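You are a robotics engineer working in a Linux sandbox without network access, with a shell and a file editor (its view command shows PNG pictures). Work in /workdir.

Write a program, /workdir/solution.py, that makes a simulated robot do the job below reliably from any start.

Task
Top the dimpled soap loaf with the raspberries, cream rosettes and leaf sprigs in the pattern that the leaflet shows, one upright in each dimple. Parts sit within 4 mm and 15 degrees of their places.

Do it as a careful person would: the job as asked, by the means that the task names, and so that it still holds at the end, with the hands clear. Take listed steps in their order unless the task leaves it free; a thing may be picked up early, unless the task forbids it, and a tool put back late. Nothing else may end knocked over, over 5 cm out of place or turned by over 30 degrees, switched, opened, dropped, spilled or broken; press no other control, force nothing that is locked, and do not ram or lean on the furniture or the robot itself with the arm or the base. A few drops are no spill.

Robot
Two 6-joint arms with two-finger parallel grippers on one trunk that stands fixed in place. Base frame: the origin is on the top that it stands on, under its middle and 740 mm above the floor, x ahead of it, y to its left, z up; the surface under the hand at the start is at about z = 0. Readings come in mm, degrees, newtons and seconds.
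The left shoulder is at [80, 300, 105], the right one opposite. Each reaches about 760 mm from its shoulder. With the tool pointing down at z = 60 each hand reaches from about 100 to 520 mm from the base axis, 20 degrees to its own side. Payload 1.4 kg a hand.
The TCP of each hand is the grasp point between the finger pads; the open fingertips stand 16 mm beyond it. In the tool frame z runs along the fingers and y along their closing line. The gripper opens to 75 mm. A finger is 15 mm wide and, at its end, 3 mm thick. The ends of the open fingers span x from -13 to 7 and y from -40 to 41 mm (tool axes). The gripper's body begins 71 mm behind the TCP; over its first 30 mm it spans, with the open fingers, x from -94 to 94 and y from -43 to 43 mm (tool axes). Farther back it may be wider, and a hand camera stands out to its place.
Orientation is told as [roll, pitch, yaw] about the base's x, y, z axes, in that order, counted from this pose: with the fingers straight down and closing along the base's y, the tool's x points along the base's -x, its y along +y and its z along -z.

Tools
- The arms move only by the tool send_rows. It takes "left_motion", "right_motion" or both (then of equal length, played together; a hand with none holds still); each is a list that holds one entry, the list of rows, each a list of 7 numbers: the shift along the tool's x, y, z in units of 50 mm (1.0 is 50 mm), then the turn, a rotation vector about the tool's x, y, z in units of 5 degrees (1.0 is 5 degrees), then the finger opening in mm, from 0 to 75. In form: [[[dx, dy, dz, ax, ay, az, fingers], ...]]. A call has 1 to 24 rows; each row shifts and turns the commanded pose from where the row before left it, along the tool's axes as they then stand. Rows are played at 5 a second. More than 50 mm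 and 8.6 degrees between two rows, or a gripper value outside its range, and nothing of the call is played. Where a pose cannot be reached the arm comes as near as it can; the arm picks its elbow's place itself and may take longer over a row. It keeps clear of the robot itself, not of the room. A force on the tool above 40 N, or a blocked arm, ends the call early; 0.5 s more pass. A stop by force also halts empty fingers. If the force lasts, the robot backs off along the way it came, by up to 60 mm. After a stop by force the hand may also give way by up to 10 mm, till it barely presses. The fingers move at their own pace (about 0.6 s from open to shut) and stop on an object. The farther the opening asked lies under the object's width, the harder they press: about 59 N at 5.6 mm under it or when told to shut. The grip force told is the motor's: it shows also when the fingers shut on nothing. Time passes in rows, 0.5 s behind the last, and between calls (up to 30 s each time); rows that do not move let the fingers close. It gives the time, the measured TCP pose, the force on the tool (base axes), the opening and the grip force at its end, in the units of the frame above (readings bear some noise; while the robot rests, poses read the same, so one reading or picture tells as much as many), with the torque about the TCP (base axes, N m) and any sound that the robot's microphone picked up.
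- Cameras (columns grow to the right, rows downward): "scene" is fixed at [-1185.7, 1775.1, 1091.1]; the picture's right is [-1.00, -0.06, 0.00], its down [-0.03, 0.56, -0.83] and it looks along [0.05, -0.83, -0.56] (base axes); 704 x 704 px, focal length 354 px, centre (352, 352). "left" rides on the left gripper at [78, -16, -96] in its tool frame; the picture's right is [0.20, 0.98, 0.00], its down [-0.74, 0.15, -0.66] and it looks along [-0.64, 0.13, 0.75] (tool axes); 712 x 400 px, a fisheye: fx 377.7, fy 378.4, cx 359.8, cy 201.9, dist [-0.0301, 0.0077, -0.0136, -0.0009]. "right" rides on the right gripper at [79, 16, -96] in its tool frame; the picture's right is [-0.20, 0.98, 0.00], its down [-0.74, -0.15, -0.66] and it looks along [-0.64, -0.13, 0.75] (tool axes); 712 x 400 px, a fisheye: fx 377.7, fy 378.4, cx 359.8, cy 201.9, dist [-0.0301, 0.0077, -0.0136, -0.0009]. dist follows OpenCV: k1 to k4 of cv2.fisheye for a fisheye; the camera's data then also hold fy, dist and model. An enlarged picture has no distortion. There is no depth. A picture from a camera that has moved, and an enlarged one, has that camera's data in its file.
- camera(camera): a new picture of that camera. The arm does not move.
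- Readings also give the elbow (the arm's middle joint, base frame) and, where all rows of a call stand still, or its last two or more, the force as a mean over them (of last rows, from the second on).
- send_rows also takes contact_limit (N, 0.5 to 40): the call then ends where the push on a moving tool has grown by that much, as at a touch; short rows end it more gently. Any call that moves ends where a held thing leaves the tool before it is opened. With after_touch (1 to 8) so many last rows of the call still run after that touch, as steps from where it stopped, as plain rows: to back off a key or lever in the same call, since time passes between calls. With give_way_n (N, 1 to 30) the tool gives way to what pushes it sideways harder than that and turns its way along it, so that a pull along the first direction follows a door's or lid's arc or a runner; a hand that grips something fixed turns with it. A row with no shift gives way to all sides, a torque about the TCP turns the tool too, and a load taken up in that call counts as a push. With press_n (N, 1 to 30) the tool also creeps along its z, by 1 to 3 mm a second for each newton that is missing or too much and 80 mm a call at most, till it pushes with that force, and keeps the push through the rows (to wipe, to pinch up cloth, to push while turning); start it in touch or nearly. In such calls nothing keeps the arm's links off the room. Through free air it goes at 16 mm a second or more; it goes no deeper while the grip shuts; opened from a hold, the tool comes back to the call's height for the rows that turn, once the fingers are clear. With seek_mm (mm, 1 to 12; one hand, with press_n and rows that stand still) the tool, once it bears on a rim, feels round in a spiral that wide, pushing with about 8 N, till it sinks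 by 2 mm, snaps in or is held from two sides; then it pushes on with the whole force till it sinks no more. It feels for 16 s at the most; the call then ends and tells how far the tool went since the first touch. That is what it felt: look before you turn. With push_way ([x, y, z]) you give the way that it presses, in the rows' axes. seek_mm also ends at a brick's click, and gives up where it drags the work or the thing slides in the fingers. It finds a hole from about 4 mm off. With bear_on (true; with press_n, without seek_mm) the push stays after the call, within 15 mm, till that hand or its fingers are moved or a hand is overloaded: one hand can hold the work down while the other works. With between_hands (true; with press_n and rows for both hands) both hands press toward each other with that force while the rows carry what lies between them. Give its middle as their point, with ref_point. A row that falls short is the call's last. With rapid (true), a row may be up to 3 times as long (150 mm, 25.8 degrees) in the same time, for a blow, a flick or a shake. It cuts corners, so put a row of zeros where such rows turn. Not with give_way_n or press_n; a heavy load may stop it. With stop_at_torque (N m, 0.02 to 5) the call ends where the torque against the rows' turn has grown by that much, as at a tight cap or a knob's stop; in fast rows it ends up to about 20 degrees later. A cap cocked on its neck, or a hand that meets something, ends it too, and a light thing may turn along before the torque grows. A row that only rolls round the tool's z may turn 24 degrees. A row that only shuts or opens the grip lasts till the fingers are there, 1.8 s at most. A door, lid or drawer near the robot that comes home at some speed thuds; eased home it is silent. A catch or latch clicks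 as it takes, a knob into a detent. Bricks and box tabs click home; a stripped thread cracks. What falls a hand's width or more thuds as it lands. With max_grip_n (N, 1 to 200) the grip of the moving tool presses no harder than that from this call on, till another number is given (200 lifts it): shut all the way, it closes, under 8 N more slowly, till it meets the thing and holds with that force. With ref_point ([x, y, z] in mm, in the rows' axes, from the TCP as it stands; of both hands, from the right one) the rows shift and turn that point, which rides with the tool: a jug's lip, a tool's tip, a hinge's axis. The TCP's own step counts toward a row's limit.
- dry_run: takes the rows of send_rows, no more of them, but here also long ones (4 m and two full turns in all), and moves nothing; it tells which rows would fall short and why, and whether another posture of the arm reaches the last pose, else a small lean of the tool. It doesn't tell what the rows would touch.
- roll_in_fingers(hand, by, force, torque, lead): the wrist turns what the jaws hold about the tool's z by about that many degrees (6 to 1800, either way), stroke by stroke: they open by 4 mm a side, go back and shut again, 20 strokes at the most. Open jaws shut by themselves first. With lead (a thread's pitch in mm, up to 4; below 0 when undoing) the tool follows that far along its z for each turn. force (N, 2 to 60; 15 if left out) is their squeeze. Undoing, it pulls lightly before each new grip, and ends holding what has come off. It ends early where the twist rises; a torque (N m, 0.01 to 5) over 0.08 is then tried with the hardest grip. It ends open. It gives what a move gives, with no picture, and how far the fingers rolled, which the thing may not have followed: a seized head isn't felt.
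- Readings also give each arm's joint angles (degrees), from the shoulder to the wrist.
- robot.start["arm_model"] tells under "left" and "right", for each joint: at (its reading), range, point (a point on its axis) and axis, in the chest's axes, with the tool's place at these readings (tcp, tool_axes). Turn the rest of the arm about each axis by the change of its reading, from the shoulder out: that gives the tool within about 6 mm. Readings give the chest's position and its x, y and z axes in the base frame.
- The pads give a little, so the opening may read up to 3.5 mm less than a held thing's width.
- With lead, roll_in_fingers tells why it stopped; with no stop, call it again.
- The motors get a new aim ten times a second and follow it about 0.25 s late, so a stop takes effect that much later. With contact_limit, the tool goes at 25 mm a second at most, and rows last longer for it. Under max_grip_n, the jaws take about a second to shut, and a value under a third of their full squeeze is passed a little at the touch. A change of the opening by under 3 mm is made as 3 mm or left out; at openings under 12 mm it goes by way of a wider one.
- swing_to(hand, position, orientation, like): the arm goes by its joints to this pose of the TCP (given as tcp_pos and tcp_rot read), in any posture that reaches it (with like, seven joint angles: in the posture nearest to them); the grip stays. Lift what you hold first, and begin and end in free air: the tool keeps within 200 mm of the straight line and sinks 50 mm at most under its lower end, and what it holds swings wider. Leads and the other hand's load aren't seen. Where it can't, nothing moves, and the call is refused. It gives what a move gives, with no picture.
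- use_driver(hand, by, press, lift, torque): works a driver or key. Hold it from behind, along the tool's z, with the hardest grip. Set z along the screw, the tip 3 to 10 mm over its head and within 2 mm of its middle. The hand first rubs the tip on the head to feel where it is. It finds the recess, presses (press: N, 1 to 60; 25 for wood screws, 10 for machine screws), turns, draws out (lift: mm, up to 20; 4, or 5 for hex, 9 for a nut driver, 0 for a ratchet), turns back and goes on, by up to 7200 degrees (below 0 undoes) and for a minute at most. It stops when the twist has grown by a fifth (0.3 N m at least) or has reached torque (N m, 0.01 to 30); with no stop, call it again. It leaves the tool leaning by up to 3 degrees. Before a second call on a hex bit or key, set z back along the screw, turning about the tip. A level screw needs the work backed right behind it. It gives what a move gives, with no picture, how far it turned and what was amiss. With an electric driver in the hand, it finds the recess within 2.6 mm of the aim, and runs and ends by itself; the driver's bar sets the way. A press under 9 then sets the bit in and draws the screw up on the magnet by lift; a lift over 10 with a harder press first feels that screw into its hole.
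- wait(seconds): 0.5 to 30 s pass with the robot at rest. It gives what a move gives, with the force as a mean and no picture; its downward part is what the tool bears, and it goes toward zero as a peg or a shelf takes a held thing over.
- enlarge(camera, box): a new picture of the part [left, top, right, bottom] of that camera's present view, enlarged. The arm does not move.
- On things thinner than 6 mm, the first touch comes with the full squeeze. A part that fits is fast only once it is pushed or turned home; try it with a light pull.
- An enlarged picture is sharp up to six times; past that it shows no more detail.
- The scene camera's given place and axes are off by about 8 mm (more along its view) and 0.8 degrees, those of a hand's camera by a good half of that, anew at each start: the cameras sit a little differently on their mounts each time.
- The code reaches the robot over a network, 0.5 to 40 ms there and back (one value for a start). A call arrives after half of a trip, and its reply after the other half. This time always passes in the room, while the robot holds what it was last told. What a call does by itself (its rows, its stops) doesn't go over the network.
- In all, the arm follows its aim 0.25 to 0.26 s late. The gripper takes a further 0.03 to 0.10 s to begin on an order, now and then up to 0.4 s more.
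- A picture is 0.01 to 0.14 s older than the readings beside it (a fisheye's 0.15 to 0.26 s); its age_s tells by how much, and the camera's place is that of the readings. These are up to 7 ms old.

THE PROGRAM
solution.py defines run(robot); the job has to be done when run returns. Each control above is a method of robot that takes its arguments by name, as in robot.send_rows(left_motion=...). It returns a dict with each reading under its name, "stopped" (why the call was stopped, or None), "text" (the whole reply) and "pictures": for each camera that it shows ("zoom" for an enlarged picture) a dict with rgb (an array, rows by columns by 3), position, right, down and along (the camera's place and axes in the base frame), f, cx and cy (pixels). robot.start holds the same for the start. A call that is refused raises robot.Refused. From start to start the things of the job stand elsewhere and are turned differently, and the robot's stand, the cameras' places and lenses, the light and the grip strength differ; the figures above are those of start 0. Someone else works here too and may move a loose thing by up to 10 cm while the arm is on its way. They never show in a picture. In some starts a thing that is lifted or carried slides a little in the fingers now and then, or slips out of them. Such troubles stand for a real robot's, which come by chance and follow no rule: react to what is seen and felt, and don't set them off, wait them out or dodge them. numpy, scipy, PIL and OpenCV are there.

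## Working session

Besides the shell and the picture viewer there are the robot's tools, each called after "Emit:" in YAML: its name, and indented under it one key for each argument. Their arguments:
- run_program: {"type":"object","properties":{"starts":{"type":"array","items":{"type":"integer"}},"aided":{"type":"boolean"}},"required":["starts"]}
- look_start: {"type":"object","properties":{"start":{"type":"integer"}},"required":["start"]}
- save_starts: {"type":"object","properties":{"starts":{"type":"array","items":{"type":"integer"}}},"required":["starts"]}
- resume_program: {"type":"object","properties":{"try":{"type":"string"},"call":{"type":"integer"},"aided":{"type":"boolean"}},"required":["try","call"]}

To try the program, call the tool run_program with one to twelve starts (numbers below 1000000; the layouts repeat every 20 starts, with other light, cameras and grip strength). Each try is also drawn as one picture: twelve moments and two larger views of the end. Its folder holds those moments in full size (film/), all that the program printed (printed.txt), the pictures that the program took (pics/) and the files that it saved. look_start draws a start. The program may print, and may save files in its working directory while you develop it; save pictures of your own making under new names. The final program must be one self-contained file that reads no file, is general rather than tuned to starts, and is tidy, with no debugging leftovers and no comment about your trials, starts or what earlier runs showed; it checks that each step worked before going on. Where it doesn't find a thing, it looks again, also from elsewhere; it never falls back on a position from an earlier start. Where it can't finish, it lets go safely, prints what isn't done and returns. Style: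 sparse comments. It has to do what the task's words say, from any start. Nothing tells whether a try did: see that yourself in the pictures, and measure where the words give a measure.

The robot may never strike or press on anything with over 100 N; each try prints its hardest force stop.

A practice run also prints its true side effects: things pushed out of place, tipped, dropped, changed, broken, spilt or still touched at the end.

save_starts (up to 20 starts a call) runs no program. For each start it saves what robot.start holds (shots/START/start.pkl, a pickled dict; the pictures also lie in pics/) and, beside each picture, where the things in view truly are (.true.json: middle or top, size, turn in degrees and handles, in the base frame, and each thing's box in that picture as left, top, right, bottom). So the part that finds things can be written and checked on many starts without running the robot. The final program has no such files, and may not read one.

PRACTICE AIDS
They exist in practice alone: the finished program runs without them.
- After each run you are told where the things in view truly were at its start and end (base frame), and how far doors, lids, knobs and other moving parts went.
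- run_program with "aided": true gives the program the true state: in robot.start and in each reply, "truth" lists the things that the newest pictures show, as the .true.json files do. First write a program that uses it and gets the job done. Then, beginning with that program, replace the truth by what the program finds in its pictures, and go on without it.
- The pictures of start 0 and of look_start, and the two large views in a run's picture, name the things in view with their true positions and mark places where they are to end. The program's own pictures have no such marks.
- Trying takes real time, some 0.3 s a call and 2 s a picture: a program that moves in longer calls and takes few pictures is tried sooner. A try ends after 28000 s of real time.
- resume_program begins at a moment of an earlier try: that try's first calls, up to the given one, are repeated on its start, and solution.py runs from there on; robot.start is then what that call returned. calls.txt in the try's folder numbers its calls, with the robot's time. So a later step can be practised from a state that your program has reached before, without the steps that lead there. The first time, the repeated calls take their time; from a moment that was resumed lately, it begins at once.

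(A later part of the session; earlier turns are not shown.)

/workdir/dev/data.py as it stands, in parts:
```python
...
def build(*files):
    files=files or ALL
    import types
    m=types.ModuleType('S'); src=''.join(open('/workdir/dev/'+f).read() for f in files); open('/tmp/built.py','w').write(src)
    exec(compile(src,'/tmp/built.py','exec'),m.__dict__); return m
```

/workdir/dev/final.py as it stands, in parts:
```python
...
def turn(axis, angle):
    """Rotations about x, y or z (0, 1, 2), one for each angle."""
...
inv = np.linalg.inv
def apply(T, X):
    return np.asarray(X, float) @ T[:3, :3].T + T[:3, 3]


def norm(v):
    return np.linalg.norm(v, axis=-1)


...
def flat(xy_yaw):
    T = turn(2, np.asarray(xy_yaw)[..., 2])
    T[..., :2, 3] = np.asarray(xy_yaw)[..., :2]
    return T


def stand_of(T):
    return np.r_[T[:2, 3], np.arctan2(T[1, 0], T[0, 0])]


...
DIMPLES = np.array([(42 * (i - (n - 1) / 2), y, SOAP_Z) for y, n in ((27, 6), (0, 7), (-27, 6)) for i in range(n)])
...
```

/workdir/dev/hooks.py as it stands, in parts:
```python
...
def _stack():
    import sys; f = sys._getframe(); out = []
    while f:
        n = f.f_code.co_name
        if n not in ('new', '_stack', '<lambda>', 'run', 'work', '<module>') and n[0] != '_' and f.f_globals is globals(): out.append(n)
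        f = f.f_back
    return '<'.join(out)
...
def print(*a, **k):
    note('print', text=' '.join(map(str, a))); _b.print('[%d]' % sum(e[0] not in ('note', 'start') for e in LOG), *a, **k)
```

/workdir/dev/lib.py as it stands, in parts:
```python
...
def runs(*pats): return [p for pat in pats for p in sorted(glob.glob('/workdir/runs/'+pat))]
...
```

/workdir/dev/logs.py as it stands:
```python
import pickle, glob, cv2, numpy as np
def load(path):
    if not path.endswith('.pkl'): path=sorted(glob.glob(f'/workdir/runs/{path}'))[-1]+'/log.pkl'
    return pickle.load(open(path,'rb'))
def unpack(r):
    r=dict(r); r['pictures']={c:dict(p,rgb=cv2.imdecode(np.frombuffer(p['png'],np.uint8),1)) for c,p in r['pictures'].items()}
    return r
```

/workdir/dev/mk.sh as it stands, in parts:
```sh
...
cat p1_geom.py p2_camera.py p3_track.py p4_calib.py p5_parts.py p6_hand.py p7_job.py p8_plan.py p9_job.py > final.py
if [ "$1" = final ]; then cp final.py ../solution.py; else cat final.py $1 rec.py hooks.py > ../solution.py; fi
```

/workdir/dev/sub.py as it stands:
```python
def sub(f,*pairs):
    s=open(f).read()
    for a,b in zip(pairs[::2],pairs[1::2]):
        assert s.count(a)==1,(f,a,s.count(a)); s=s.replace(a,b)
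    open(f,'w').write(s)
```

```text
truly, at the end (base frame, mm): dimpled soap loaf middle [269.0, 40.0, 44.0], turned -110.0 degrees; raspberry embed middle [271.0, -26.0, 86.0], turned -135.0 degrees; raspberry embed middle [263.0, 111.0, 86.0], turned 171.0 degrees; raspberry embed middle [225.0, -77.0, 85.0], turned -79.0 degrees; raspberry embed middle [281.0, 81.0, 86.0], turned -8.0 degrees; raspberry embed middle [221.0, -9.0, 85.0], turned 55.0 degrees; raspberry embed middle [254.0, 3.0, 85.0], turned 90.0 degrees; raspberry embed middle [310.0, 159.0, 86.0], turned 145.0 degrees; raspberry embed middle [313.0, 91.0, 86.0], turned -136.0 degrees; cream rosette middle [298.0, 119.0, 84.0], turned -69.0 degrees; cream rosette middle [253.0, 69.0, 86.0], turned 137.0 degrees; cream rosette middle [330.0, 129.0, 84.0], turned -86.0 degrees; cream rosette middle [209.0, -49.0, 86.0], turned -176.0 degrees; cream rosette middle [240.0, -40.0, 84.0], turned 139.0 degrees; cream rosette middle [287.0, 10.0, 84.0], turned 145.0 degrees; leaf sprig middle [269.0, 41.0, 86.0], turned 47.0 degrees
k as expected
[275] the left hand was stopped: stopped in row 5 (left hand): the held thing left the tool; the commanded pose is now the measured one
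[325] unseat 18 W suspect
[384] forced drop of cream rosette at [ 218. -252.  120.]
[432] the right hand was stopped: stopped in row 6 (right hand): the held thing left the tool; the commanded pose is now the measured one
[433] the right hand was stopped: stopped in row 1 (right hand): the held thing left the tool; the commanded pose is now the measured one
Traceback (most recent call last):
  File "solution.py", line 1855, in run
    try: _run(Recorder(robot))
         ~~~~^^^^^^^^^^^^^^^^^
  File "solution.py", line 1794, in run
    Job(robot).work()
    ~~~~~~~~~~~~~~~^^
  File "solution.py", line 1873, in new
    before(*a, **k); return old(*a, **k)
                            ~~~^^^^^^^^^
  File "solution.py", line 1782, in work
    if not self.advance():
           ~~~~~~~~~~~~^^
  File "solution.py", line 1745, in advance
    self.inspect(sorted(scene.topped - self.passed))
    ~~~~~~~~~~~~^^^^^^^^^^^^^^^^^^^^^^^^^^^^^^^^^^^^
  File "solution.py", line 1873, in new
    before(*a, **k); return old(*a, **k)
                            ~~~^^^^^^^^^
  File "solution.py", line 1694, in inspect
    self.inspect([i])
    ~~~~~~~~~~~~^^^^^
  File "solution.py", line 1873, in new
    before(*a, **k); return old(*a, **k)
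                            ~~~^^^^^^^^^
  File "solution.py", line 1688, in inspect
    misfits = {part.dimple: self.misfit(pictures, part) for part in self.scene.seated()}
                            ~~~~~~~~~~~^^^^^^^^^^^^^^^^
  File "solution.py", line 1867, in new
    r = old(*a, **k); after(r, *a, **k); return r
  File "solution.py", line 1658, in misfit
    fit = fit_part(views, part.kind, part.T, (3, 3, 2), 0.2, (4, 3, 2.5, 2.5, 2.5))
  File "solution.py", line 1867, in new
    r = old(*a, **k); after(r, *a, **k); return r
                      ~~~~~^^^^^^^^^^^^
  File "solution.py", line 1902, in <lambda>
    _wrap(globals(), 'fit_part', lambda r, v, kind, guess, *a, **k: 'note_parts' in _stack() or 'examine' in _stack() or note('part', pic=v[0][0].index, kind=kind, guess=guess, eye=v[0][0].eye, T=r and r.T, share=r and r.share(), n=r and len(r.found), where=_stack()))
                                                                                                                                          ~^^^
IndexError: list index out of range
[693] real 2709 s, cpu 87 s, 2176 entries

start 25: the program ran to its end; ended at 1132 s after 686 calls; force stops 0; side effects: none; picture: runs/017_start25/film.png
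truly, at the start (base frame, mm): dimpled soap loaf middle [312.0, -119.0, 44.0], turned 154.0 degrees; raspberry embed middle [165.0, 78.0, 14.0], turned -170.0 degrees; raspberry embed middle [207.0, 118.0, 14.0], turned -159.0 degrees; raspberry embed middle [166.0, 162.0, 14.0], turned -67.0 degrees; cream rosette middle [472.0, -294.0, 15.0], turned -47.0 degrees; cream rosette middle [504.0, -328.0, 15.0], turned 0.0 degrees; cream rosette middle [535.0, -361.0, 15.0], turned 47.0 degrees; cream rosette middle [506.0, -263.0, 15.0], turned 94.0 degrees; cream rosette middle [537.0, -296.0, 15.0], turned 141.0 degrees; cream rosette middle [569.0, -330.0, 15.0], turned -172.0 degrees; leaf sprig middle [540.0, -231.0, 17.0], turned -47.0 degrees; leaf sprig middle [571.0, -265.0, 17.0], turned 0.0 degrees; leaf sprig middle [619.0, -283.0, 17.0], turned -43.0 degrees; leaf sprig middle [574.0, -200.0, 17.0], turned 94.0 degrees; leaf sprig middle [605.0, -234.0, 17.0], turned 141.0 degrees; rosette tray middle [554.0, -281.0, 6.0], turned -47.0 degrees
truly, at the end (base frame, mm): dimpled soap loaf middle [312.0, -119.0, 44.0], turned 154.0 degrees; raspberry embed middle [348.0, -137.0, 83.0], turned -48.0 degrees; raspberry embed middle [198.0, -63.0, 83.0], turned -120.0 degrees; raspberry embed middle [266.0, -68.0, 83.0], turned 33.0 degrees; raspberry embed middle [425.0, -173.0, 83.0], turned 13.0 degrees; raspberry embed middle [379.0, -123.0, 83.0], turned 97.0 degrees; raspberry embed middle [244.0, -115.0, 83.0], turned 156.0 degrees; raspberry embed middle [275.0, -100.0, 83.0], turned 155.0 degrees; raspberry embed middle [355.0, -169.0, 85.0], turned -111.0 degrees; cream rosette middle [230.0, -48.0, 84.0], turned 16.0 degrees; cream rosette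 middle [235.0, -83.0, 86.0], turned 38.0 degrees; cream rosette middle [387.0, -156.0, 84.0], turned 69.0 degrees; cream rosette middle [281.0, -134.0, 84.0], turned 124.0 degrees; cream rosette middle [342.0, -102.0, 84.0], turned -164.0 degrees; cream rosette middle [395.0, -188.0, 84.0], turned -138.0 degrees; leaf sprig middle [205.0, -97.0, 87.0], turned -14.0 degrees
[95] a raspberry doesn't look as expected
[166] forced drop of raspberry at [ 357. -148.  122.]
[675] unseat 1 R suspect
Traceback (most recent call last):
  File "solution.py", line 1855, in run
    try: _run(Recorder(robot))
         ~~~~^^^^^^^^^^^^^^^^^
  File "solution.py", line 1794, in run
    Job(robot).work()
    ~~~~~~~~~~~~~~~^^
  File "solution.py", line 1873, in new
    before(*a, **k); return old(*a, **k)
                            ~~~^^^^^^^^^
  File "solution.py", line 1782, in work
    if not self.advance():
           ~~~~~~~~~~~~^^
  File "solution.py", line 1745, in advance
    self.inspect(sorted(scene.topped - self.passed))
    ~~~~~~~~~~~~^^^^^^^^^^^^^^^^^^^^^^^^^^^^^^^^^^^^
  File "solution.py", line 1873, in new
    before(*a, **k); return old(*a, **k)
                            ~~~^^^^^^^^^
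  File "solution.py", line 1694, in inspect
    self.inspect([i])
    ~~~~~~~~~~~~^^^^^
  File "solution.py", line 1873, in new
    before(*a, **k); return old(*a, **k)
                            ~~~^^^^^^^^^
  File "solution.py", line 1688, in inspect
    misfits = {part.dimple: self.misfit(pictures, part) for part in self.scene.seated()}
                            ~~~~~~~~~~~^^^^^^^^^^^^^^^^
  File "solution.py", line 1867, in new
    r = old(*a, **k); after(r, *a, **k); return r
  File "solution.py", line 1658, in misfit
    fit = fit_part(views, part.kind, part.T, (3, 3, 2), 0.2, (4, 3, 2.5, 2.5, 2.5))
  File "solution.py", line 1867, in new
    r = old(*a, **k); after(r, *a, **k); return r
                      ~~~~~^^^^^^^^^^^^
  File "solution.py", line 1902, in <lambda>
    _wrap(globals(), 'fit_part', lambda r, v, kind, guess, *a, **k: 'note_parts' in _stack() or 'examine' in _stack() or note('part', pic=v[0][0].index, kind=kind, guess=guess, eye=v[0][0].eye, T=r and r.T, share=r and r.share(), n=r and len(r.found), where=_stack()))
                                                                                                                                          ~^^^
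IndexError: list index out of range
[686] real 2549 s, cpu 81 s, 2172 entries

start 26: the program ran to its end; ended at 1945 s after 1074 calls; force stops 0; side effects: none; picture: runs/017_start26/film.png
truly, at the start (base frame, mm): dimpled soap loaf middle [198.0, -15.0, 44.0], turned -103.0 degrees; raspberry embed middle [222.0, 331.0, 14.0], turned 51.0 degrees; raspberry embed middle [279.0, 238.0, 14.0], turned 80.0 degrees; raspberry embed middle [222.0, 239.0, 14.0], turned 145.0 degrees; raspberry embed middle [268.0, 331.0, 14.0], turned -168.0 degrees; raspberry embed middle [268.0, 285.0, 14.0], turned -121.0 degrees; cream rosette middle [173.0, -249.0, 15.0], turned -90.0 degrees; cream rosette middle [173.0, -295.0, 15.0], turned -43.0 degrees; cream rosette middle [304.0, -346.0, 15.0], turned -43.0 degrees; cream rosette middle [219.0, -249.0, 15.0], turned 51.0 degrees; cream rosette middle [219.0, -295.0, 15.0], turned 98.0 degrees; cream rosette middle [219.0, -341.0, 15.0], turned 145.0 degrees; leaf sprig middle [265.0, -249.0, 17.0], turned -90.0 degrees; leaf sprig middle [265.0, -295.0, 17.0], turned -43.0 degrees; leaf sprig middle [174.0, -341.0, 17.0], turned -129.0 degrees; leaf sprig middle [311.0, -249.0, 17.0], turned 51.0 degrees
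truly, at the end (base frame, mm): dimpled soap loaf middle [198.0, -15.0, 44.0], turned -103.0 degrees; raspberry embed middle [184.0, 53.0, 85.0], turned -170.0 degrees; raspberry embed middle [158.0, -70.0, 83.0], turned -45.0 degrees; raspberry embed middle [239.0, 41.0, 83.0], turned -5.0 degrees; raspberry embed middle [169.0, -133.0, 86.0], turned -55.0 degrees; raspberry embed middle [208.0, 27.0, 83.0], turned 45.0 degrees; raspberry embed middle [227.0, 108.0, 83.0], turned 133.0 degrees; raspberry embed middle [188.0, -52.0, 86.0], turned 136.0 degrees; raspberry embed middle [210.0, -79.0, 86.0], turned -177.0 degrees; cream rosette middle [221.0, -40.0, 86.0], turned -50.0 degrees; cream rosette middle [178.0, 11.0, 86.0], turned -11.0 degrees; cream rosette middle [217.0, 66.0, 84.0], turned 43.0 degrees; cream rosette middle [181.0, -95.0, 86.0], turned -178.0 degrees; cream rosette middle [148.0, -112.0, 84.0], turned -169.0 degrees; cream rosette middle [249.0, 81.0, 84.0], turned -174.0 degrees; leaf sprig middle [168.0, -30.0, 86.0], turned 27.0 degrees
ld thing left the tool; the commanded pose is now the measured one
[498] forced drop of cream rosette at [232.  93. 123.]
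[535] the right hand was stopped: stopped in row 7 (right hand): the held thing left the tool; the commanded pose is now the measured one
[682] forced drop of cream rosette at [ 165. -248.  121.]
[805] the right hand was stopped: stopped in row 5 (right hand): the held thing left the tool; the commanded pose is now the measured one
[1054] unseat 3 W suspect
[1064] unseat 4 R suspect
Traceback (most recent call last):
  File "solution.py", line 1855, in run
    try: _run(Recorder(robot))
         ~~~~^^^^^^^^^^^^^^^^^
  File "solution.py", line 1794, in run
    Job(robot).work()
    ~~~~~~~~~~~~~~~^^
  File "solution.py", line 1873, in new
    before(*a, **k); return old(*a, **k)
                            ~~~^^^^^^^^^
  File "solution.py", line 1782, in work
    if not self.advance():
           ~~~~~~~~~~~~^^
  File "solution.py", line 1745, in advance
    self.inspect(sorted(scene.topped - self.passed))
    ~~~~~~~~~~~~^^^^^^^^^^^^^^^^^^^^^^^^^^^^^^^^^^^^
  File "solution.py", line 1873, in new
    before(*a, **k); return old(*a, **k)
                            ~~~^^^^^^^^^
  File "solution.py", line 1694, in inspect
    self.inspect([i])
    ~~~~~~~~~~~~^^^^^
  File "solution.py", line 1873, in new
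    before(*a, **k); return old(*a, **k)
                            ~~~^^^^^^^^^
  File "solution.py", line 1688, in inspect
    misfits = {part.dimple: self.misfit(pictures, part) for part in self.scene.seated()}
                            ~~~~~~~~~~~^^^^^^^^^^^^^^^^
  File "solution.py", line 1867, in new
    r = old(*a, **k); after(r, *a, **k); return r
  File "solution.py", line 1658, in misfit
    fit = fit_part(views, part.kind, part.T, (3, 3, 2), 0.2, (4, 3, 2.5, 2.5, 2.5))
  File "solution.py", line 1867, in new
    r = old(*a, **k); after(r, *a, **k); return r
                      ~~~~~^^^^^^^^^^^^
  File "solution.py", line 1902, in <lambda>
    _wrap(globals(), 'fit_part', lambda r, v, kind, guess, *a, **k: 'note_parts' in _stack() or 'examine' in _stack() or note('part', pic=v[0][0].index, kind=kind, guess=guess, eye=v[0][0].eye, T=r and r.T, share=r and r.share(), n=r and len(r.found), where=_stack()))
                                                                                                                                          ~^^^
IndexError: list index out of range
[1074] real 4102 s, cpu 152 s, 3313 entries

start 29: the program ran to its end; ended at 1614 s after 906 calls; force stops 0; side effects: none; picture: runs/017_start29/film.png
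truly, at the start (base frame, mm): dimpled soap loaf middle [331.0, 53.0, 44.0], turned -88.0 degrees; raspberry embed middle [270.0, 352.0, 14.0], turned 139.0 degrees; raspberry embed middle [371.0, 286.0, 14.0], turned 70.0 degrees; raspberry embed middle [271.0, 290.0, 14.0], turned 5.0 degrees; raspberry embed middle [315.0, 383.0, 14.0], turned 52.0 degrees; raspberry embed middle [316.0, 337.0, 14.0], turned 99.0 degrees; raspberry embed middle [317.0, 291.0, 14.0], turned 146.0 degrees; raspberry embed middle [361.0, 384.0, 14.0], turned -167.0 degrees; raspberry embed middle [362.0, 338.0, 14.0], turned -120.0 degrees; cream rosette middle [273.0, -199.0, 15.0], turned -90.0 degrees; cream rosette middle [273.0, -245.0, 15.0], turned -43.0 degrees; cream rosette middle [273.0, -291.0, 15.0], turned 4.0 degrees; cream rosette middle [319.0, -199.0, 15.0], turned 51.0 degrees; cream rosette middle [319.0, -245.0, 15.0], turned 98.0 degrees; cream rosette middle [319.0, -291.0, 15.0], turned 145.0 degrees; leaf sprig middle [365.0, -199.0, 17.0], turned -90.0 degrees
truly, at the end (base frame, mm): dimpled soap loaf middle [331.0, 53.0, 44.0], turned -88.0 degrees; raspberry embed middle [304.0, -12.0, 83.0], turned 114.0 degrees; raspberry embed middle [354.0, 117.0, 83.0], turned 67.0 degrees; raspberry embed middle [331.0, 11.0, 83.0], turned -56.0 degrees; raspberry embed middle [329.0, 96.0, 83.0], turned -1.0 degrees; raspberry embed middle [335.0, -74.0, 85.0], turned 4.0 degrees; raspberry embed middle [360.0, -8.0, 83.0], turned 111.0 degrees; raspberry embed middle [325.0, 180.0, 83.0], turned 155.0 degrees; raspberry embed middle [301.0, 115.0, 83.0], turned -132.0 degrees; cream rosette middle [355.0, 159.0, 84.0], turned -47.0 degrees; cream rosette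 middle [302.0, 73.0, 85.0], turned 26.0 degrees; cream rosette middle [328.0, 136.0, 84.0], turned 19.0 degrees; cream rosette middle [307.0, -53.0, 84.0], turned 50.0 degrees; cream rosette middle [334.0, -32.0, 85.0], turned 131.0 degrees; cream rosette middle [358.0, 32.0, 84.0], turned 160.0 degrees; leaf sprig middle [331.0, 53.0, 86.0], turned -52.0 degrees
[149] forced drop of raspberry at [328. 291. 121.]
[349] forced drop of cream rosette at [322.  64. 124.]
[613] unseat 3 W suspect
[622] unseat 6 R suspect
[642] unseat 8 R suspect
[894] unseat 3 W suspect
Traceback (most recent call last):
  File "solution.py", line 1855, in run
    try: _run(Recorder(robot))
         ~~~~^^^^^^^^^^^^^^^^^
  File "solution.py", line 1794, in run
    Job(robot).work()
    ~~~~~~~~~~~~~~~^^
  File "solution.py", line 1873, in new
    before(*a, **k); return old(*a, **k)
                            ~~~^^^^^^^^^
  File "solution.py", line 1782, in work
    if not self.advance():
           ~~~~~~~~~~~~^^
  File "solution.py", line 1745, in advance
    self.inspect(sorted(scene.topped - self.passed))
    ~~~~~~~~~~~~^^^^^^^^^^^^^^^^^^^^^^^^^^^^^^^^^^^^
  File "solution.py", line 1873, in new
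    before(*a, **k); return old(*a, **k)
                            ~~~^^^^^^^^^
  File "solution.py", line 1694, in inspect
    self.inspect([i])
    ~~~~~~~~~~~~^^^^^
  File "solution.py", line 1873, in new
    before(*a, **k); return old(*a, **k)
                            ~~~^^^^^^^^^
  File "solution.py", line 1688, in inspect
    misfits = {part.dimple: self.misfit(pictures, part) for part in self.scene.seated()}
                            ~~~~~~~~~~~^^^^^^^^^^^^^^^^
  File "solution.py", line 1867, in new
    r = old(*a, **k); after(r, *a, **k); return r
  File "solution.py", line 1658, in misfit
    fit = fit_part(views, part.kind, part.T, (3, 3, 2), 0.2, (4, 3, 2.5, 2.5, 2.5))
  File "solution.py", line 1867, in new
    r = old(*a, **k); after(r, *a, **k); return r
                      ~~~~~^^^^^^^^^^^^
  File "solution.py", line 1902, in <lambda>
    _wrap(globals(), 'fit_part', lambda r, v, kind, guess, *a, **k: 'note_parts' in _stack() or 'examine' in _stack() or note('part', pic=v[0][0].index, kind=kind, guess=guess, eye=v[0][0].eye, T=r and r.T, share=r and r.share(), n=r and len(r.found), where=_stack()))
                                                                                                                                          ~^^^
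IndexError: list index out of range
[906] real 3556 s, cpu 114 s, 3106 entries

start 31: the program ran to its end; ended at 1151 s after 669 calls; force stops 0; side effects: none; picture: runs/017_start31/film.png
truly, at the start (base frame, mm): dimpled soap loaf middle [230.0, -17.0, 44.0], turned -49.0 degrees; raspberry embed middle [219.0, 323.0, 14.0], turned -89.0 degrees; raspberry embed middle [220.0, 277.0, 14.0], turned -42.0 degrees; raspberry embed middle [265.0, 324.0, 14.0], turned 52.0 degrees; raspberry embed middle [323.0, 228.0, 14.0], turned -132.0 degrees; raspberry embed middle [267.0, 232.0, 14.0], turned 146.0 degrees; raspberry embed middle [311.0, 325.0, 14.0], turned -167.0 degrees; raspberry embed middle [312.0, 279.0, 14.0], turned -120.0 degrees; cream rosette middle [223.0, -295.0, 15.0], turned -43.0 degrees; cream rosette middle [223.0, -341.0, 15.0], turned 4.0 degrees; cream rosette middle [269.0, -249.0, 15.0], turned 51.0 degrees; cream rosette middle [311.0, -254.0, 15.0], turned -24.0 degrees; cream rosette middle [269.0, -341.0, 15.0], turned 145.0 degrees; leaf sprig middle [355.0, -355.0, 17.0], turned -119.0 degrees; leaf sprig middle [315.0, -295.0, 17.0], turned -43.0 degrees; leaf sprig middle [315.0, -341.0, 17.0], turned 4.0 degrees
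truly, at the end (base frame, mm): dimpled soap loaf middle [230.0, -17.0, 44.0], turned -49.0 degrees; raspberry embed middle [292.0, -46.0, 83.0], turned 121.0 degrees; raspberry embed middle [147.0, 80.0, 85.0], turned -116.0 degrees; raspberry embed middle [168.0, 14.0, 85.0], turned -69.0 degrees; raspberry embed middle [252.0, -82.0, 83.0], turned -48.0 degrees; raspberry embed middle [208.0, 47.0, 83.0], turned 141.0 degrees; raspberry embed middle [313.0, -111.0, 83.0], turned 99.0 degrees; raspberry embed middle [203.0, 16.0, 83.0], turned 119.0 degrees; raspberry embed middle [257.0, -48.0, 83.0], turned -172.0 degrees; cream rosette middle [195.0, -20.0, 84.0], turned -48.0 degrees; cream rosette middle [181.0, 80.0, 84.0], turned 18.0 degrees; cream rosette middle [174.0, 45.0, 84.0], turned 93.0 degrees; cream rosette middle [284.0, -80.0, 84.0], turned 80.0 degrees; cream rosette middle [278.0, -115.0, 84.0], turned 15.0 degrees; cream rosette middle [264.0, -16.0, 84.0], turned -151.0 degrees; leaf sprig middle [228.0, -17.0, 88.0], turned -19.0 degrees
[103] forced drop of raspberry at [373. 105. 162.]
[519] forced drop of leaf sprig at [316. -89. 123.]
Traceback (most recent call last):
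  File "solution.py", line 1855, in run
    try: _run(Recorder(robot))
         ~~~~^^^^^^^^^^^^^^^^^
  File "solution.py", line 1794, in run
    Job(robot).work()
    ~~~~~~~~~~~~~~~^^
  File "solution.py", line 1873, in new
    before(*a, **k); return old(*a, **k)
                            ~~~^^^^^^^^^
  File "solution.py", line 1782, in work
    if not self.advance():
           ~~~~~~~~~~~~^^
  File "solution.py", line 1745, in advance
    self.inspect(sorted(scene.topped - self.passed))
    ~~~~~~~~~~~~^^^^^^^^^^^^^^^^^^^^^^^^^^^^^^^^^^^^
  File "solution.py", line 1873, in new
    before(*a, **k); return old(*a, **k)
                            ~~~^^^^^^^^^
  File "solution.py", line 1694, in inspect
    self.inspect([i])
    ~~~~~~~~~~~~^^^^^
  File "solution.py", line 1873, in new
    before(*a, **k); return old(*a, **k)
                            ~~~^^^^^^^^^
  File "solution.py", line 1688, in inspect
    misfits = {part.dimple: self.misfit(pictures, part) for part in self.scene.seated()}
                            ~~~~~~~~~~~^^^^^^^^^^^^^^^^
  File "solution.py", line 1867, in new
    r = old(*a, **k); after(r, *a, **k); return r
  File "solution.py", line 1658, in misfit
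    fit = fit_part(views, part.kind, part.T, (3, 3, 2), 0.2, (4, 3, 2.5, 2.5, 2.5))
  File "solution.py", line 1867, in new
    r = old(*a, **k); after(r, *a, **k); return r
                      ~~~~~^^^^^^^^^^^^
  File "solution.py", line 1902, in <lambda>
    _wrap(globals(), 'fit_part', lambda r, v, kind, guess, *a, **k: 'note_parts' in _stack() or 'examine' in _stack() or note('part', pic=v[0][0].index, kind=kind, guess=guess, eye=v[0][0].eye, T=r and r.T, share=r and r.share(), n=r and len(r.found), where=_stack()))
                                                                                                                                          ~^^^
IndexError: list index out of range
[669] real 2598 s, cpu 79 s, 2091 entries

start 33: the program ran to its end; ended at 1712 s after 987 calls; force stops 0; side effects: none; picture: runs/017_start33/film.png
truly, at the start (base frame, mm): dimpled soap loaf middle [227.0, 2.0, 44.0], turned 146.0 degrees; raspberry embed middle [226.0, 331.0, 14.0], turned -90.0 degrees; raspberry embed middle [226.0, 285.0, 14.0], turned -43.0 degrees; raspberry embed middle [226.0, 239.0, 14.0], turned 4.0 degrees; raspberry embed middle [272.0, 331.0, 14.0], turned 51.0 degrees; raspberry embed middle [272.0, 285.0, 14.0], turned 98.0 degrees; raspberry embed middle [272.0, 239.0, 14.0], turned 145.0 degrees; raspberry embed middle [318.0, 331.0, 14.0], turned -168.0 degrees; raspberry embed middle [318.0, 268.0, 14.0], turned -62.0 degrees; cream rosette middle [223.0, -295.0, 15.0], turned -43.0 degrees; cream rosette middle [223.0, -341.0, 15.0], turned 4.0 degrees; cream rosette middle [269.0, -249.0, 15.0], turned 51.0 degrees; cream rosette middle [269.0, -295.0, 15.0], turned 98.0 degrees; cream rosette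 middle [269.0, -341.0, 15.0], turned 145.0 degrees; leaf sprig middle [315.0, -249.0, 17.0], turned -90.0 degrees; leaf sprig middle [315.0, -295.0, 17.0], turned -43.0 degrees
truly, at the end (base frame, mm): dimpled soap loaf middle [227.0, 2.0, 44.0], turned 146.0 degrees; raspberry embed middle [264.0, -54.0, 83.0], turned 168.0 degrees; raspberry embed middle [331.0, -67.0, 83.0], turned -123.0 degrees; raspberry embed middle [263.0, -21.0, 83.0], turned -10.0 degrees; raspberry embed middle [295.0, -10.0, 83.0], turned -69.0 degrees; raspberry embed middle [190.0, 60.0, 83.0], turned 173.0 degrees; cream rosette middle [259.0, 12.0, 84.0], turned -38.0 degrees; cream rosette middle [297.0, -45.0, 84.0], turned 94.0 degrees; cream rosette middle [299.0, -79.0, 84.0], turned -139.0 degrees; leaf sprig middle [328.0, -37.0, 86.0], turned -121.0 degrees; leaf sprig middle [224.0, 35.0, 86.0], turned 74.0 degrees; leaf sprig middle [226.0, 3.0, 86.0], turned 159.0 degrees; rosette tray middle [292.0, -295.0, 6.0], turned -90.0 degrees; raspberry tray middle [272.0, 285.0, 6.0], turned -90.0 degrees
[234] forced drop of raspberry at [330. 265. 120.]
[488] forced drop of leaf sprig at [230. -17. 123.]
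[651] unseat 8 R suspect
[663] unseat 9 L suspect
[672] unseat 11 W suspect
[681] unseat 13 L suspect
[877] unseat 13 L suspect
[924] unseat 13 L suspect
[986] the leaf sprig in dimple 14 may not sit right
[987] real 3938 s, cpu 127 s, 3506 entries

start 35: the program ran to its end; ended at 1281 s after 765 calls; force stops 0; side effects: none; picture: runs/017_start35/film.png
truly, at the start (base frame, mm): dimpled soap loaf middle [312.0, -60.0, 44.0], turned -76.0 degrees; raspberry embed middle [276.0, 281.0, 14.0], turned -90.0 degrees; raspberry embed middle [276.0, 235.0, 14.0], turned -43.0 degrees; raspberry embed middle [276.0, 189.0, 14.0], turned 4.0 degrees; raspberry embed middle [322.0, 281.0, 14.0], turned 51.0 degrees; raspberry embed middle [322.0, 235.0, 14.0], turned 98.0 degrees; raspberry embed middle [322.0, 189.0, 14.0], turned 145.0 degrees; raspberry embed middle [369.0, 182.0, 14.0], turned -103.0 degrees; raspberry embed middle [368.0, 235.0, 14.0], turned -121.0 degrees; cream rosette middle [273.0, -299.0, 15.0], turned -90.0 degrees; cream rosette middle [273.0, -345.0, 15.0], turned -43.0 degrees; cream rosette middle [273.0, -391.0, 15.0], turned 4.0 degrees; cream rosette middle [319.0, -299.0, 15.0], turned 51.0 degrees; cream rosette middle [319.0, -345.0, 15.0], turned 98.0 degrees; cream rosette middle [319.0, -391.0, 15.0], turned 145.0 degrees; leaf sprig middle [365.0, -299.0, 17.0], turned -90.0 degrees
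truly, at the end (base frame, mm): dimpled soap loaf middle [312.0, -60.0, 44.0], turned -76.0 degrees; raspberry embed middle [303.0, -127.0, 83.0], turned 144.0 degrees; raspberry embed middle [353.0, -113.0, 83.0], turned -58.0 degrees; raspberry embed middle [344.0, -181.0, 83.0], turned -30.0 degrees; raspberry embed middle [281.0, 61.0, 83.0], turned 83.0 degrees; raspberry embed middle [323.0, -99.0, 83.0], turned 55.0 degrees; raspberry embed middle [302.0, -19.0, 83.0], turned 107.0 degrees; raspberry embed middle [325.0, 8.0, 83.0], turned -99.0 degrees; raspberry embed middle [269.0, -6.0, 83.0], turned -108.0 degrees; cream rosette middle [312.0, 49.0, 84.0], turned -36.0 degrees; cream rosette middle [291.0, 21.0, 84.0], turned 16.0 degrees; cream rosette middle [281.0, -45.0, 84.0], turned 65.0 degrees; cream rosette middle [344.0, -74.0, 84.0], turned 39.0 degrees; cream rosette middle [333.0, -141.0, 84.0], turned 129.0 degrees; cream rosette middle [312.0, -169.0, 84.0], turned -167.0 degrees; leaf sprig middle [259.0, 35.0, 86.0], turned -60.0 degrees
[151] forced drop of raspberry at [378. 151. 137.]
[188] a raspberry doesn't look as expected
[449] forced drop of cream rosette at [342. -86. 123.]
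[679] unseat 2 L suspect
[687] unseat 17 R suspect
[765] real 2869 s, cpu 91 s, 2498 entries

start 37: the program ran to its end; ended at 1474 s after 848 calls; force stops 0; side effects: none; picture: runs/017_start37/film.png
truly, at the start (base frame, mm): dimpled soap loaf middle [258.0, -6.0, 44.0], turned -80.0 degrees; raspberry embed middle [226.0, 331.0, 14.0], turned -90.0 degrees; raspberry embed middle [226.0, 285.0, 14.0], turned -43.0 degrees; raspberry embed middle [272.0, 331.0, 14.0], turned 51.0 degrees; raspberry embed middle [272.0, 285.0, 14.0], turned 98.0 degrees; raspberry embed middle [272.0, 239.0, 14.0], turned 145.0 degrees; raspberry embed middle [318.0, 331.0, 14.0], turned -168.0 degrees; raspberry embed middle [325.0, 291.0, 14.0], turned 147.0 degrees; cream rosette middle [223.0, -249.0, 15.0], turned -90.0 degrees; cream rosette middle [223.0, -295.0, 15.0], turned -43.0 degrees; cream rosette middle [223.0, -341.0, 15.0], turned 4.0 degrees; cream rosette middle [269.0, -249.0, 15.0], turned 51.0 degrees; cream rosette middle [269.0, -295.0, 15.0], turned 98.0 degrees; cream rosette middle [269.0, -341.0, 15.0], turned 145.0 degrees; leaf sprig middle [315.0, -249.0, 17.0], turned -90.0 degrees; leaf sprig middle [315.0, -295.0, 17.0], turned -43.0 degrees
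truly, at the end (base frame, mm): dimpled soap loaf middle [258.0, -6.0, 44.0], turned -80.0 degrees; raspberry embed middle [242.0, -73.0, 83.0], turned 86.0 degrees; raspberry embed middle [280.0, -129.0, 83.0], turned -127.0 degrees; raspberry embed middle [234.0, 118.0, 83.0], turned -159.0 degrees; raspberry embed middle [265.0, -46.0, 83.0], turned -24.0 degrees; raspberry embed middle [294.0, -63.0, 83.0], turned 77.0 degrees; raspberry embed middle [249.0, 36.0, 83.0], turned 106.0 degrees; raspberry embed middle [219.0, 51.0, 83.0], turned -170.0 degrees; raspberry embed middle [272.0, 62.0, 83.0], turned 114.0 degrees; cream rosette middle [227.0, 9.0, 84.0], turned -77.0 degrees; cream rosette middle [265.0, 101.0, 84.0], turned 40.0 degrees; cream rosette middle [243.0, 76.0, 84.0], turned 133.0 degrees; cream rosette middle [251.0, -114.0, 84.0], turned 73.0 degrees; cream rosette middle [288.0, -22.0, 84.0], turned 129.0 degrees; cream rosette middle [274.0, -88.0, 84.0], turned -167.0 degrees; leaf sprig middle [304.0, -106.0, 86.0], turned 75.0 degrees
[140] forced drop of raspberry at [294. 136. 139.]
[499] forced drop of leaf sprig at [293.   8. 121.]
[693] unseat 0 W suspect
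[704] unseat 11 W suspect
[713] unseat 16 L suspect
[848] real 3250 s, cpu 112 s, 2792 entries

start 39: the program ran to its end; ended at 2385 s after 1259 calls; force stops 0; side effects: none; picture: runs/017_start39/film.png
truly, at the start (base frame, mm): dimpled soap loaf middle [277.0, 1.0, 44.0], turned 107.0 degrees; raspberry embed middle [226.0, 331.0, 14.0], turned -90.0 degrees; raspberry embed middle [226.0, 285.0, 14.0], turned -43.0 degrees; raspberry embed middle [226.0, 239.0, 14.0], turned 4.0 degrees; raspberry embed middle [272.0, 331.0, 14.0], turned 51.0 degrees; raspberry embed middle [312.0, 229.0, 14.0], turned 5.0 degrees; raspberry embed middle [272.0, 239.0, 14.0], turned 145.0 degrees; raspberry embed middle [318.0, 331.0, 14.0], turned -168.0 degrees; raspberry embed middle [318.0, 285.0, 14.0], turned -121.0 degrees; cream rosette middle [223.0, -249.0, 15.0], turned -90.0 degrees; cream rosette middle [355.0, -353.0, 15.0], turned -152.0 degrees; cream rosette middle [223.0, -341.0, 15.0], turned 4.0 degrees; cream rosette middle [269.0, -249.0, 15.0], turned 51.0 degrees; cream rosette middle [269.0, -295.0, 15.0], turned 98.0 degrees; cream rosette middle [269.0, -341.0, 15.0], turned 145.0 degrees; leaf sprig middle [315.0, -249.0, 17.0], turned -90.0 degrees
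truly, at the end (base frame, mm): dimpled soap loaf middle [277.0, 1.0, 44.0], turned 107.0 degrees; raspberry embed middle [270.0, -66.0, 83.0], turned -73.0 degrees; raspberry embed middle [314.0, -119.0, 83.0], turned -128.0 degrees; raspberry embed middle [320.0, -51.0, 83.0], turned -18.0 degrees; raspberry embed middle [288.0, -38.0, 83.0], turned -15.0 degrees; raspberry embed middle [266.0, 41.0, 83.0], turned 107.0 degrees; raspberry embed middle [286.0, 68.0, 83.0], turned -173.0 degrees; cream rosette middle [282.0, -108.0, 84.0], turned -79.0 degrees; cream rosette middle [301.0, -80.0, 84.0], turned 70.0 degrees; cream rosette middle [245.0, 13.0, 84.0], turned 127.0 degrees; cream rosette middle [309.0, -12.0, 84.0], turned -165.0 degrees; leaf sprig middle [278.0, 0.0, 86.0], turned -77.0 degrees; leaf sprig middle [297.0, 28.0, 86.0], turned 89.0 degrees; leaf sprig middle [389.0, -148.0, 9.0], turned -62.0 degrees; leaf sprig middle [257.0, -27.0, 86.0], turned 132.0 degrees; raspberry tray middle [272.0, 285.0, 6.0], turned -90.0 degrees
[217] forced drop of raspberry at [235.  70. 123.]
[550] forced drop of leaf sprig at [ 347. -156.  119.]
[630] unseat 11 W suspect
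[649] unseat 17 R suspect
[661] unseat 18 W suspect
[813] unseat 12 R suspect
[826] unseat 18 W suspect
[962] unseat 18 W suspect
[1050] unseat 17 R suspect
[1154] no part can be brought to its dimple
[1187] no part can be brought to its dimple
[1226] no part can be brought to its dimple
[1259] Not topped: dimples 14
[1259] real 4914 s, cpu 214 s, 4190 entries
```

```bash
cd /workdir/dev; python3 - <<'E'
from sub import sub
sub('hooks.py',"lambda r, v, kind, guess, *a, **k: 'note_parts' in _stack()","lambda r, v, kind, guess, *a, **k: not v or 'note_parts' in _stack()")
E
cat > n1.py <<'E'
"""each placement against the truth afterwards"""
from lib import *
import sys
S=build(); KIND={'rasp':0,'crea':1,'leaf':2}
def placements(path):
    L=load(path+'/log.pkl'); n=0; out=[]; cur=None; loaf=None
    for t,kw,r in L:
        if t not in('note','start'): n+=1
        if t in('camera','start'):
            for y in r.get('truth') or []:
                if y['name'].startswith('dimpled'): loaf=y
            for c in out:
                if c.get('released') and 'tilt' not in c and not c.get('gone') and loaf:
                    ty=loaf['yaw']*S.DEG; ty+=np.pi*np.round((S.stand_of(sc['loaf'])[2]-ty)/np.pi); W=S.flat((*loaf['centre'][:2],ty))
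                    for y in r.get('truth') or []:
                        o=S.apply(S.inv(W),y['centre'])-S.DIMPLES[c['goal']]
                        if y['size'][0]<40 and KIND.get(y['name'][:4])==c['kind'] and S.norm(o[:2])<14 and y['centre'][2]<95: c['tilt']=y['tilt']; c['off']=S.apply(S.turn(2,S.stand_of(sc['loaf'])[2]),o); c['z']=y['centre'][2]
        if t!='note': continue
        if kw=='looked': sc=r['scene']
        if kw=='pick':
            for c in out:
                if c.get('released') and S.norm(S.apply(sc['loaf'],S.DIMPLES[c['goal']])-r['T'][:3,3])<14: c['gone']=True
            pick=r
        if kw=='place': cur=dict(n=n,side=r['side'],kind=r['kind'],grip=r['grip'],pick=pick,run=path[-7:])
        if kw=='carried': cur['goal']=r['goal']; cur['site']=r['site']
        if kw=='perched': cur['forced']=True
        if kw=='lowered': cur.update(G=r['G'],lean=r['lean'],pose=r['pose'],held=r['held'],n=n); out.append(cur)
        if kw=='grip' and 'place' in r['where'].split('<')[:2] and out and out[-1] is cur: cur['released']=True
    return out
if __name__=='__main__':
  for path in runs(*sys.argv[1:]):
    print(path[-7:],' '.join('%s%s%d%s%s'%(c['side'][0],'RWL'[c['kind']],c['goal'],'f' if c.get('forced') else '','?' if 'tilt' not in c else '' if c['tilt']<3 else '[%d@%d]'%(c['tilt'],c['n'])) for c in placements(path)))
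E
python3 n1.py '017*'
```

```text
start20 rR6 lR1 lR14 lR8 lR4f[14@191] lR10 lR17 lR12 rW18f[14@273] rW11 rW3f[16@314] rW15 rW7 rW0 rL5 rL16? rL9 rL2 rL13
start21 lR6 lR14 lR1 lR8 lR17 lR10 lR4 lR12 lW11 rW3 rW18 rW0 rW7 rW15f[15@437] rL5f[15@454] rL2f[15@473] rL9 rL16? rL13? lL2? lL5? lW15[12@688] lW15[13@813] rL2? lW15[14@921]
start22 lR6 lR1 lR14 lR8f[13@183] lR10 lR4 lR17 lR12 lW18 lW11 rW3f[14@353] rW15 rW7 rW0f[12@422] lL5 rL16? rL9 rL2? lL2? rL13? lW3
start24 lR6[18@103] lR14[21@138] lR1[14@158] lR8[20@180] lR10[23@201] lR17[22@221] lR4[21@241] lR12[20@262] rW18f lW18 rW11 rW3f[13@463] rW15 rW7 rW0f[13@526] rL5 rL16 rL2 rL9 rL13?
start25 rR6 rR1f[19@126] rR14 rR8 rR10 rR4 rR17 lR12 rW18 rW11f[16@427] rW3 rW15 rW7 rW0 rL5f[13@540] rL16 rL9 rL2 rL13
start26 lR6[25@133] lR1 lR14 lR14[21@262] lR8[21@300] lR10 lR17 lR4[14@409] rR12 rW18 rW11 rW3f[13@666] rW15f[15@713] rW0 lW7f[16@888] rL5 rL2 rL16? rL9 rL13?
start29 lR6f[12@111] lR1 lR14 lR8f[16@198] lR10 lR4 lR17 lR12 lW18 rW11 lW3[11@380] rW15 rW7f[11@421] rW0 rL5 rL16 rL9 rL2 rL13? lW3[11@710] rR6[13@806] rR8
start31 lR12f[14@129] lR4f[14@147] lR1 lR6 lR10 lR8 lR17 lR14 rW18 rW11 rW3 rW15 rW7 rW0 rL5 rL16 rL9f[19@481] rL2 rL13?
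start33 lR6 lR1 lR8f[12@157] lR4 lR14 lR10 lR12 lR17 rW18 rW11f[12@331] rW15 rW3 rW7 rW0 rL5 rL16 rL9f? rL2 lL13[180@613] lL9 lW11 rL13[180@799] lR8 rL13[180@902] rL13[180@960]
start35 rR6 lR1 lR14 lR8 lR10 lR4 lR17f[15@265] lR12 rW18 rW11 rW3f rW15 rW7 rW0 rL5 rL16 rL9 rL2f? rL13? rL2? rR17
start37 lR6 lR1 lR14 lR8 lR10 lR4 lR17 lR12 rW18 rW11f[14@372] rW3 rW15 rW7 rW0f[14@457] rL5 rL16f[15@553] rL9? rL2? lL13 rW0 lW11 rL16?
start39 lR6 lR1 lR14 lR8 lR10 rR4 lR17 lR12f[15@297] rW18f[12@318] rW11f[16@338] rW3 rW15 rW7 rW0 rL5 rL16 rL9 rL2 lW11 lR17 lW18[13@751] lR12 lW18[14@902] lW18 lR17
```

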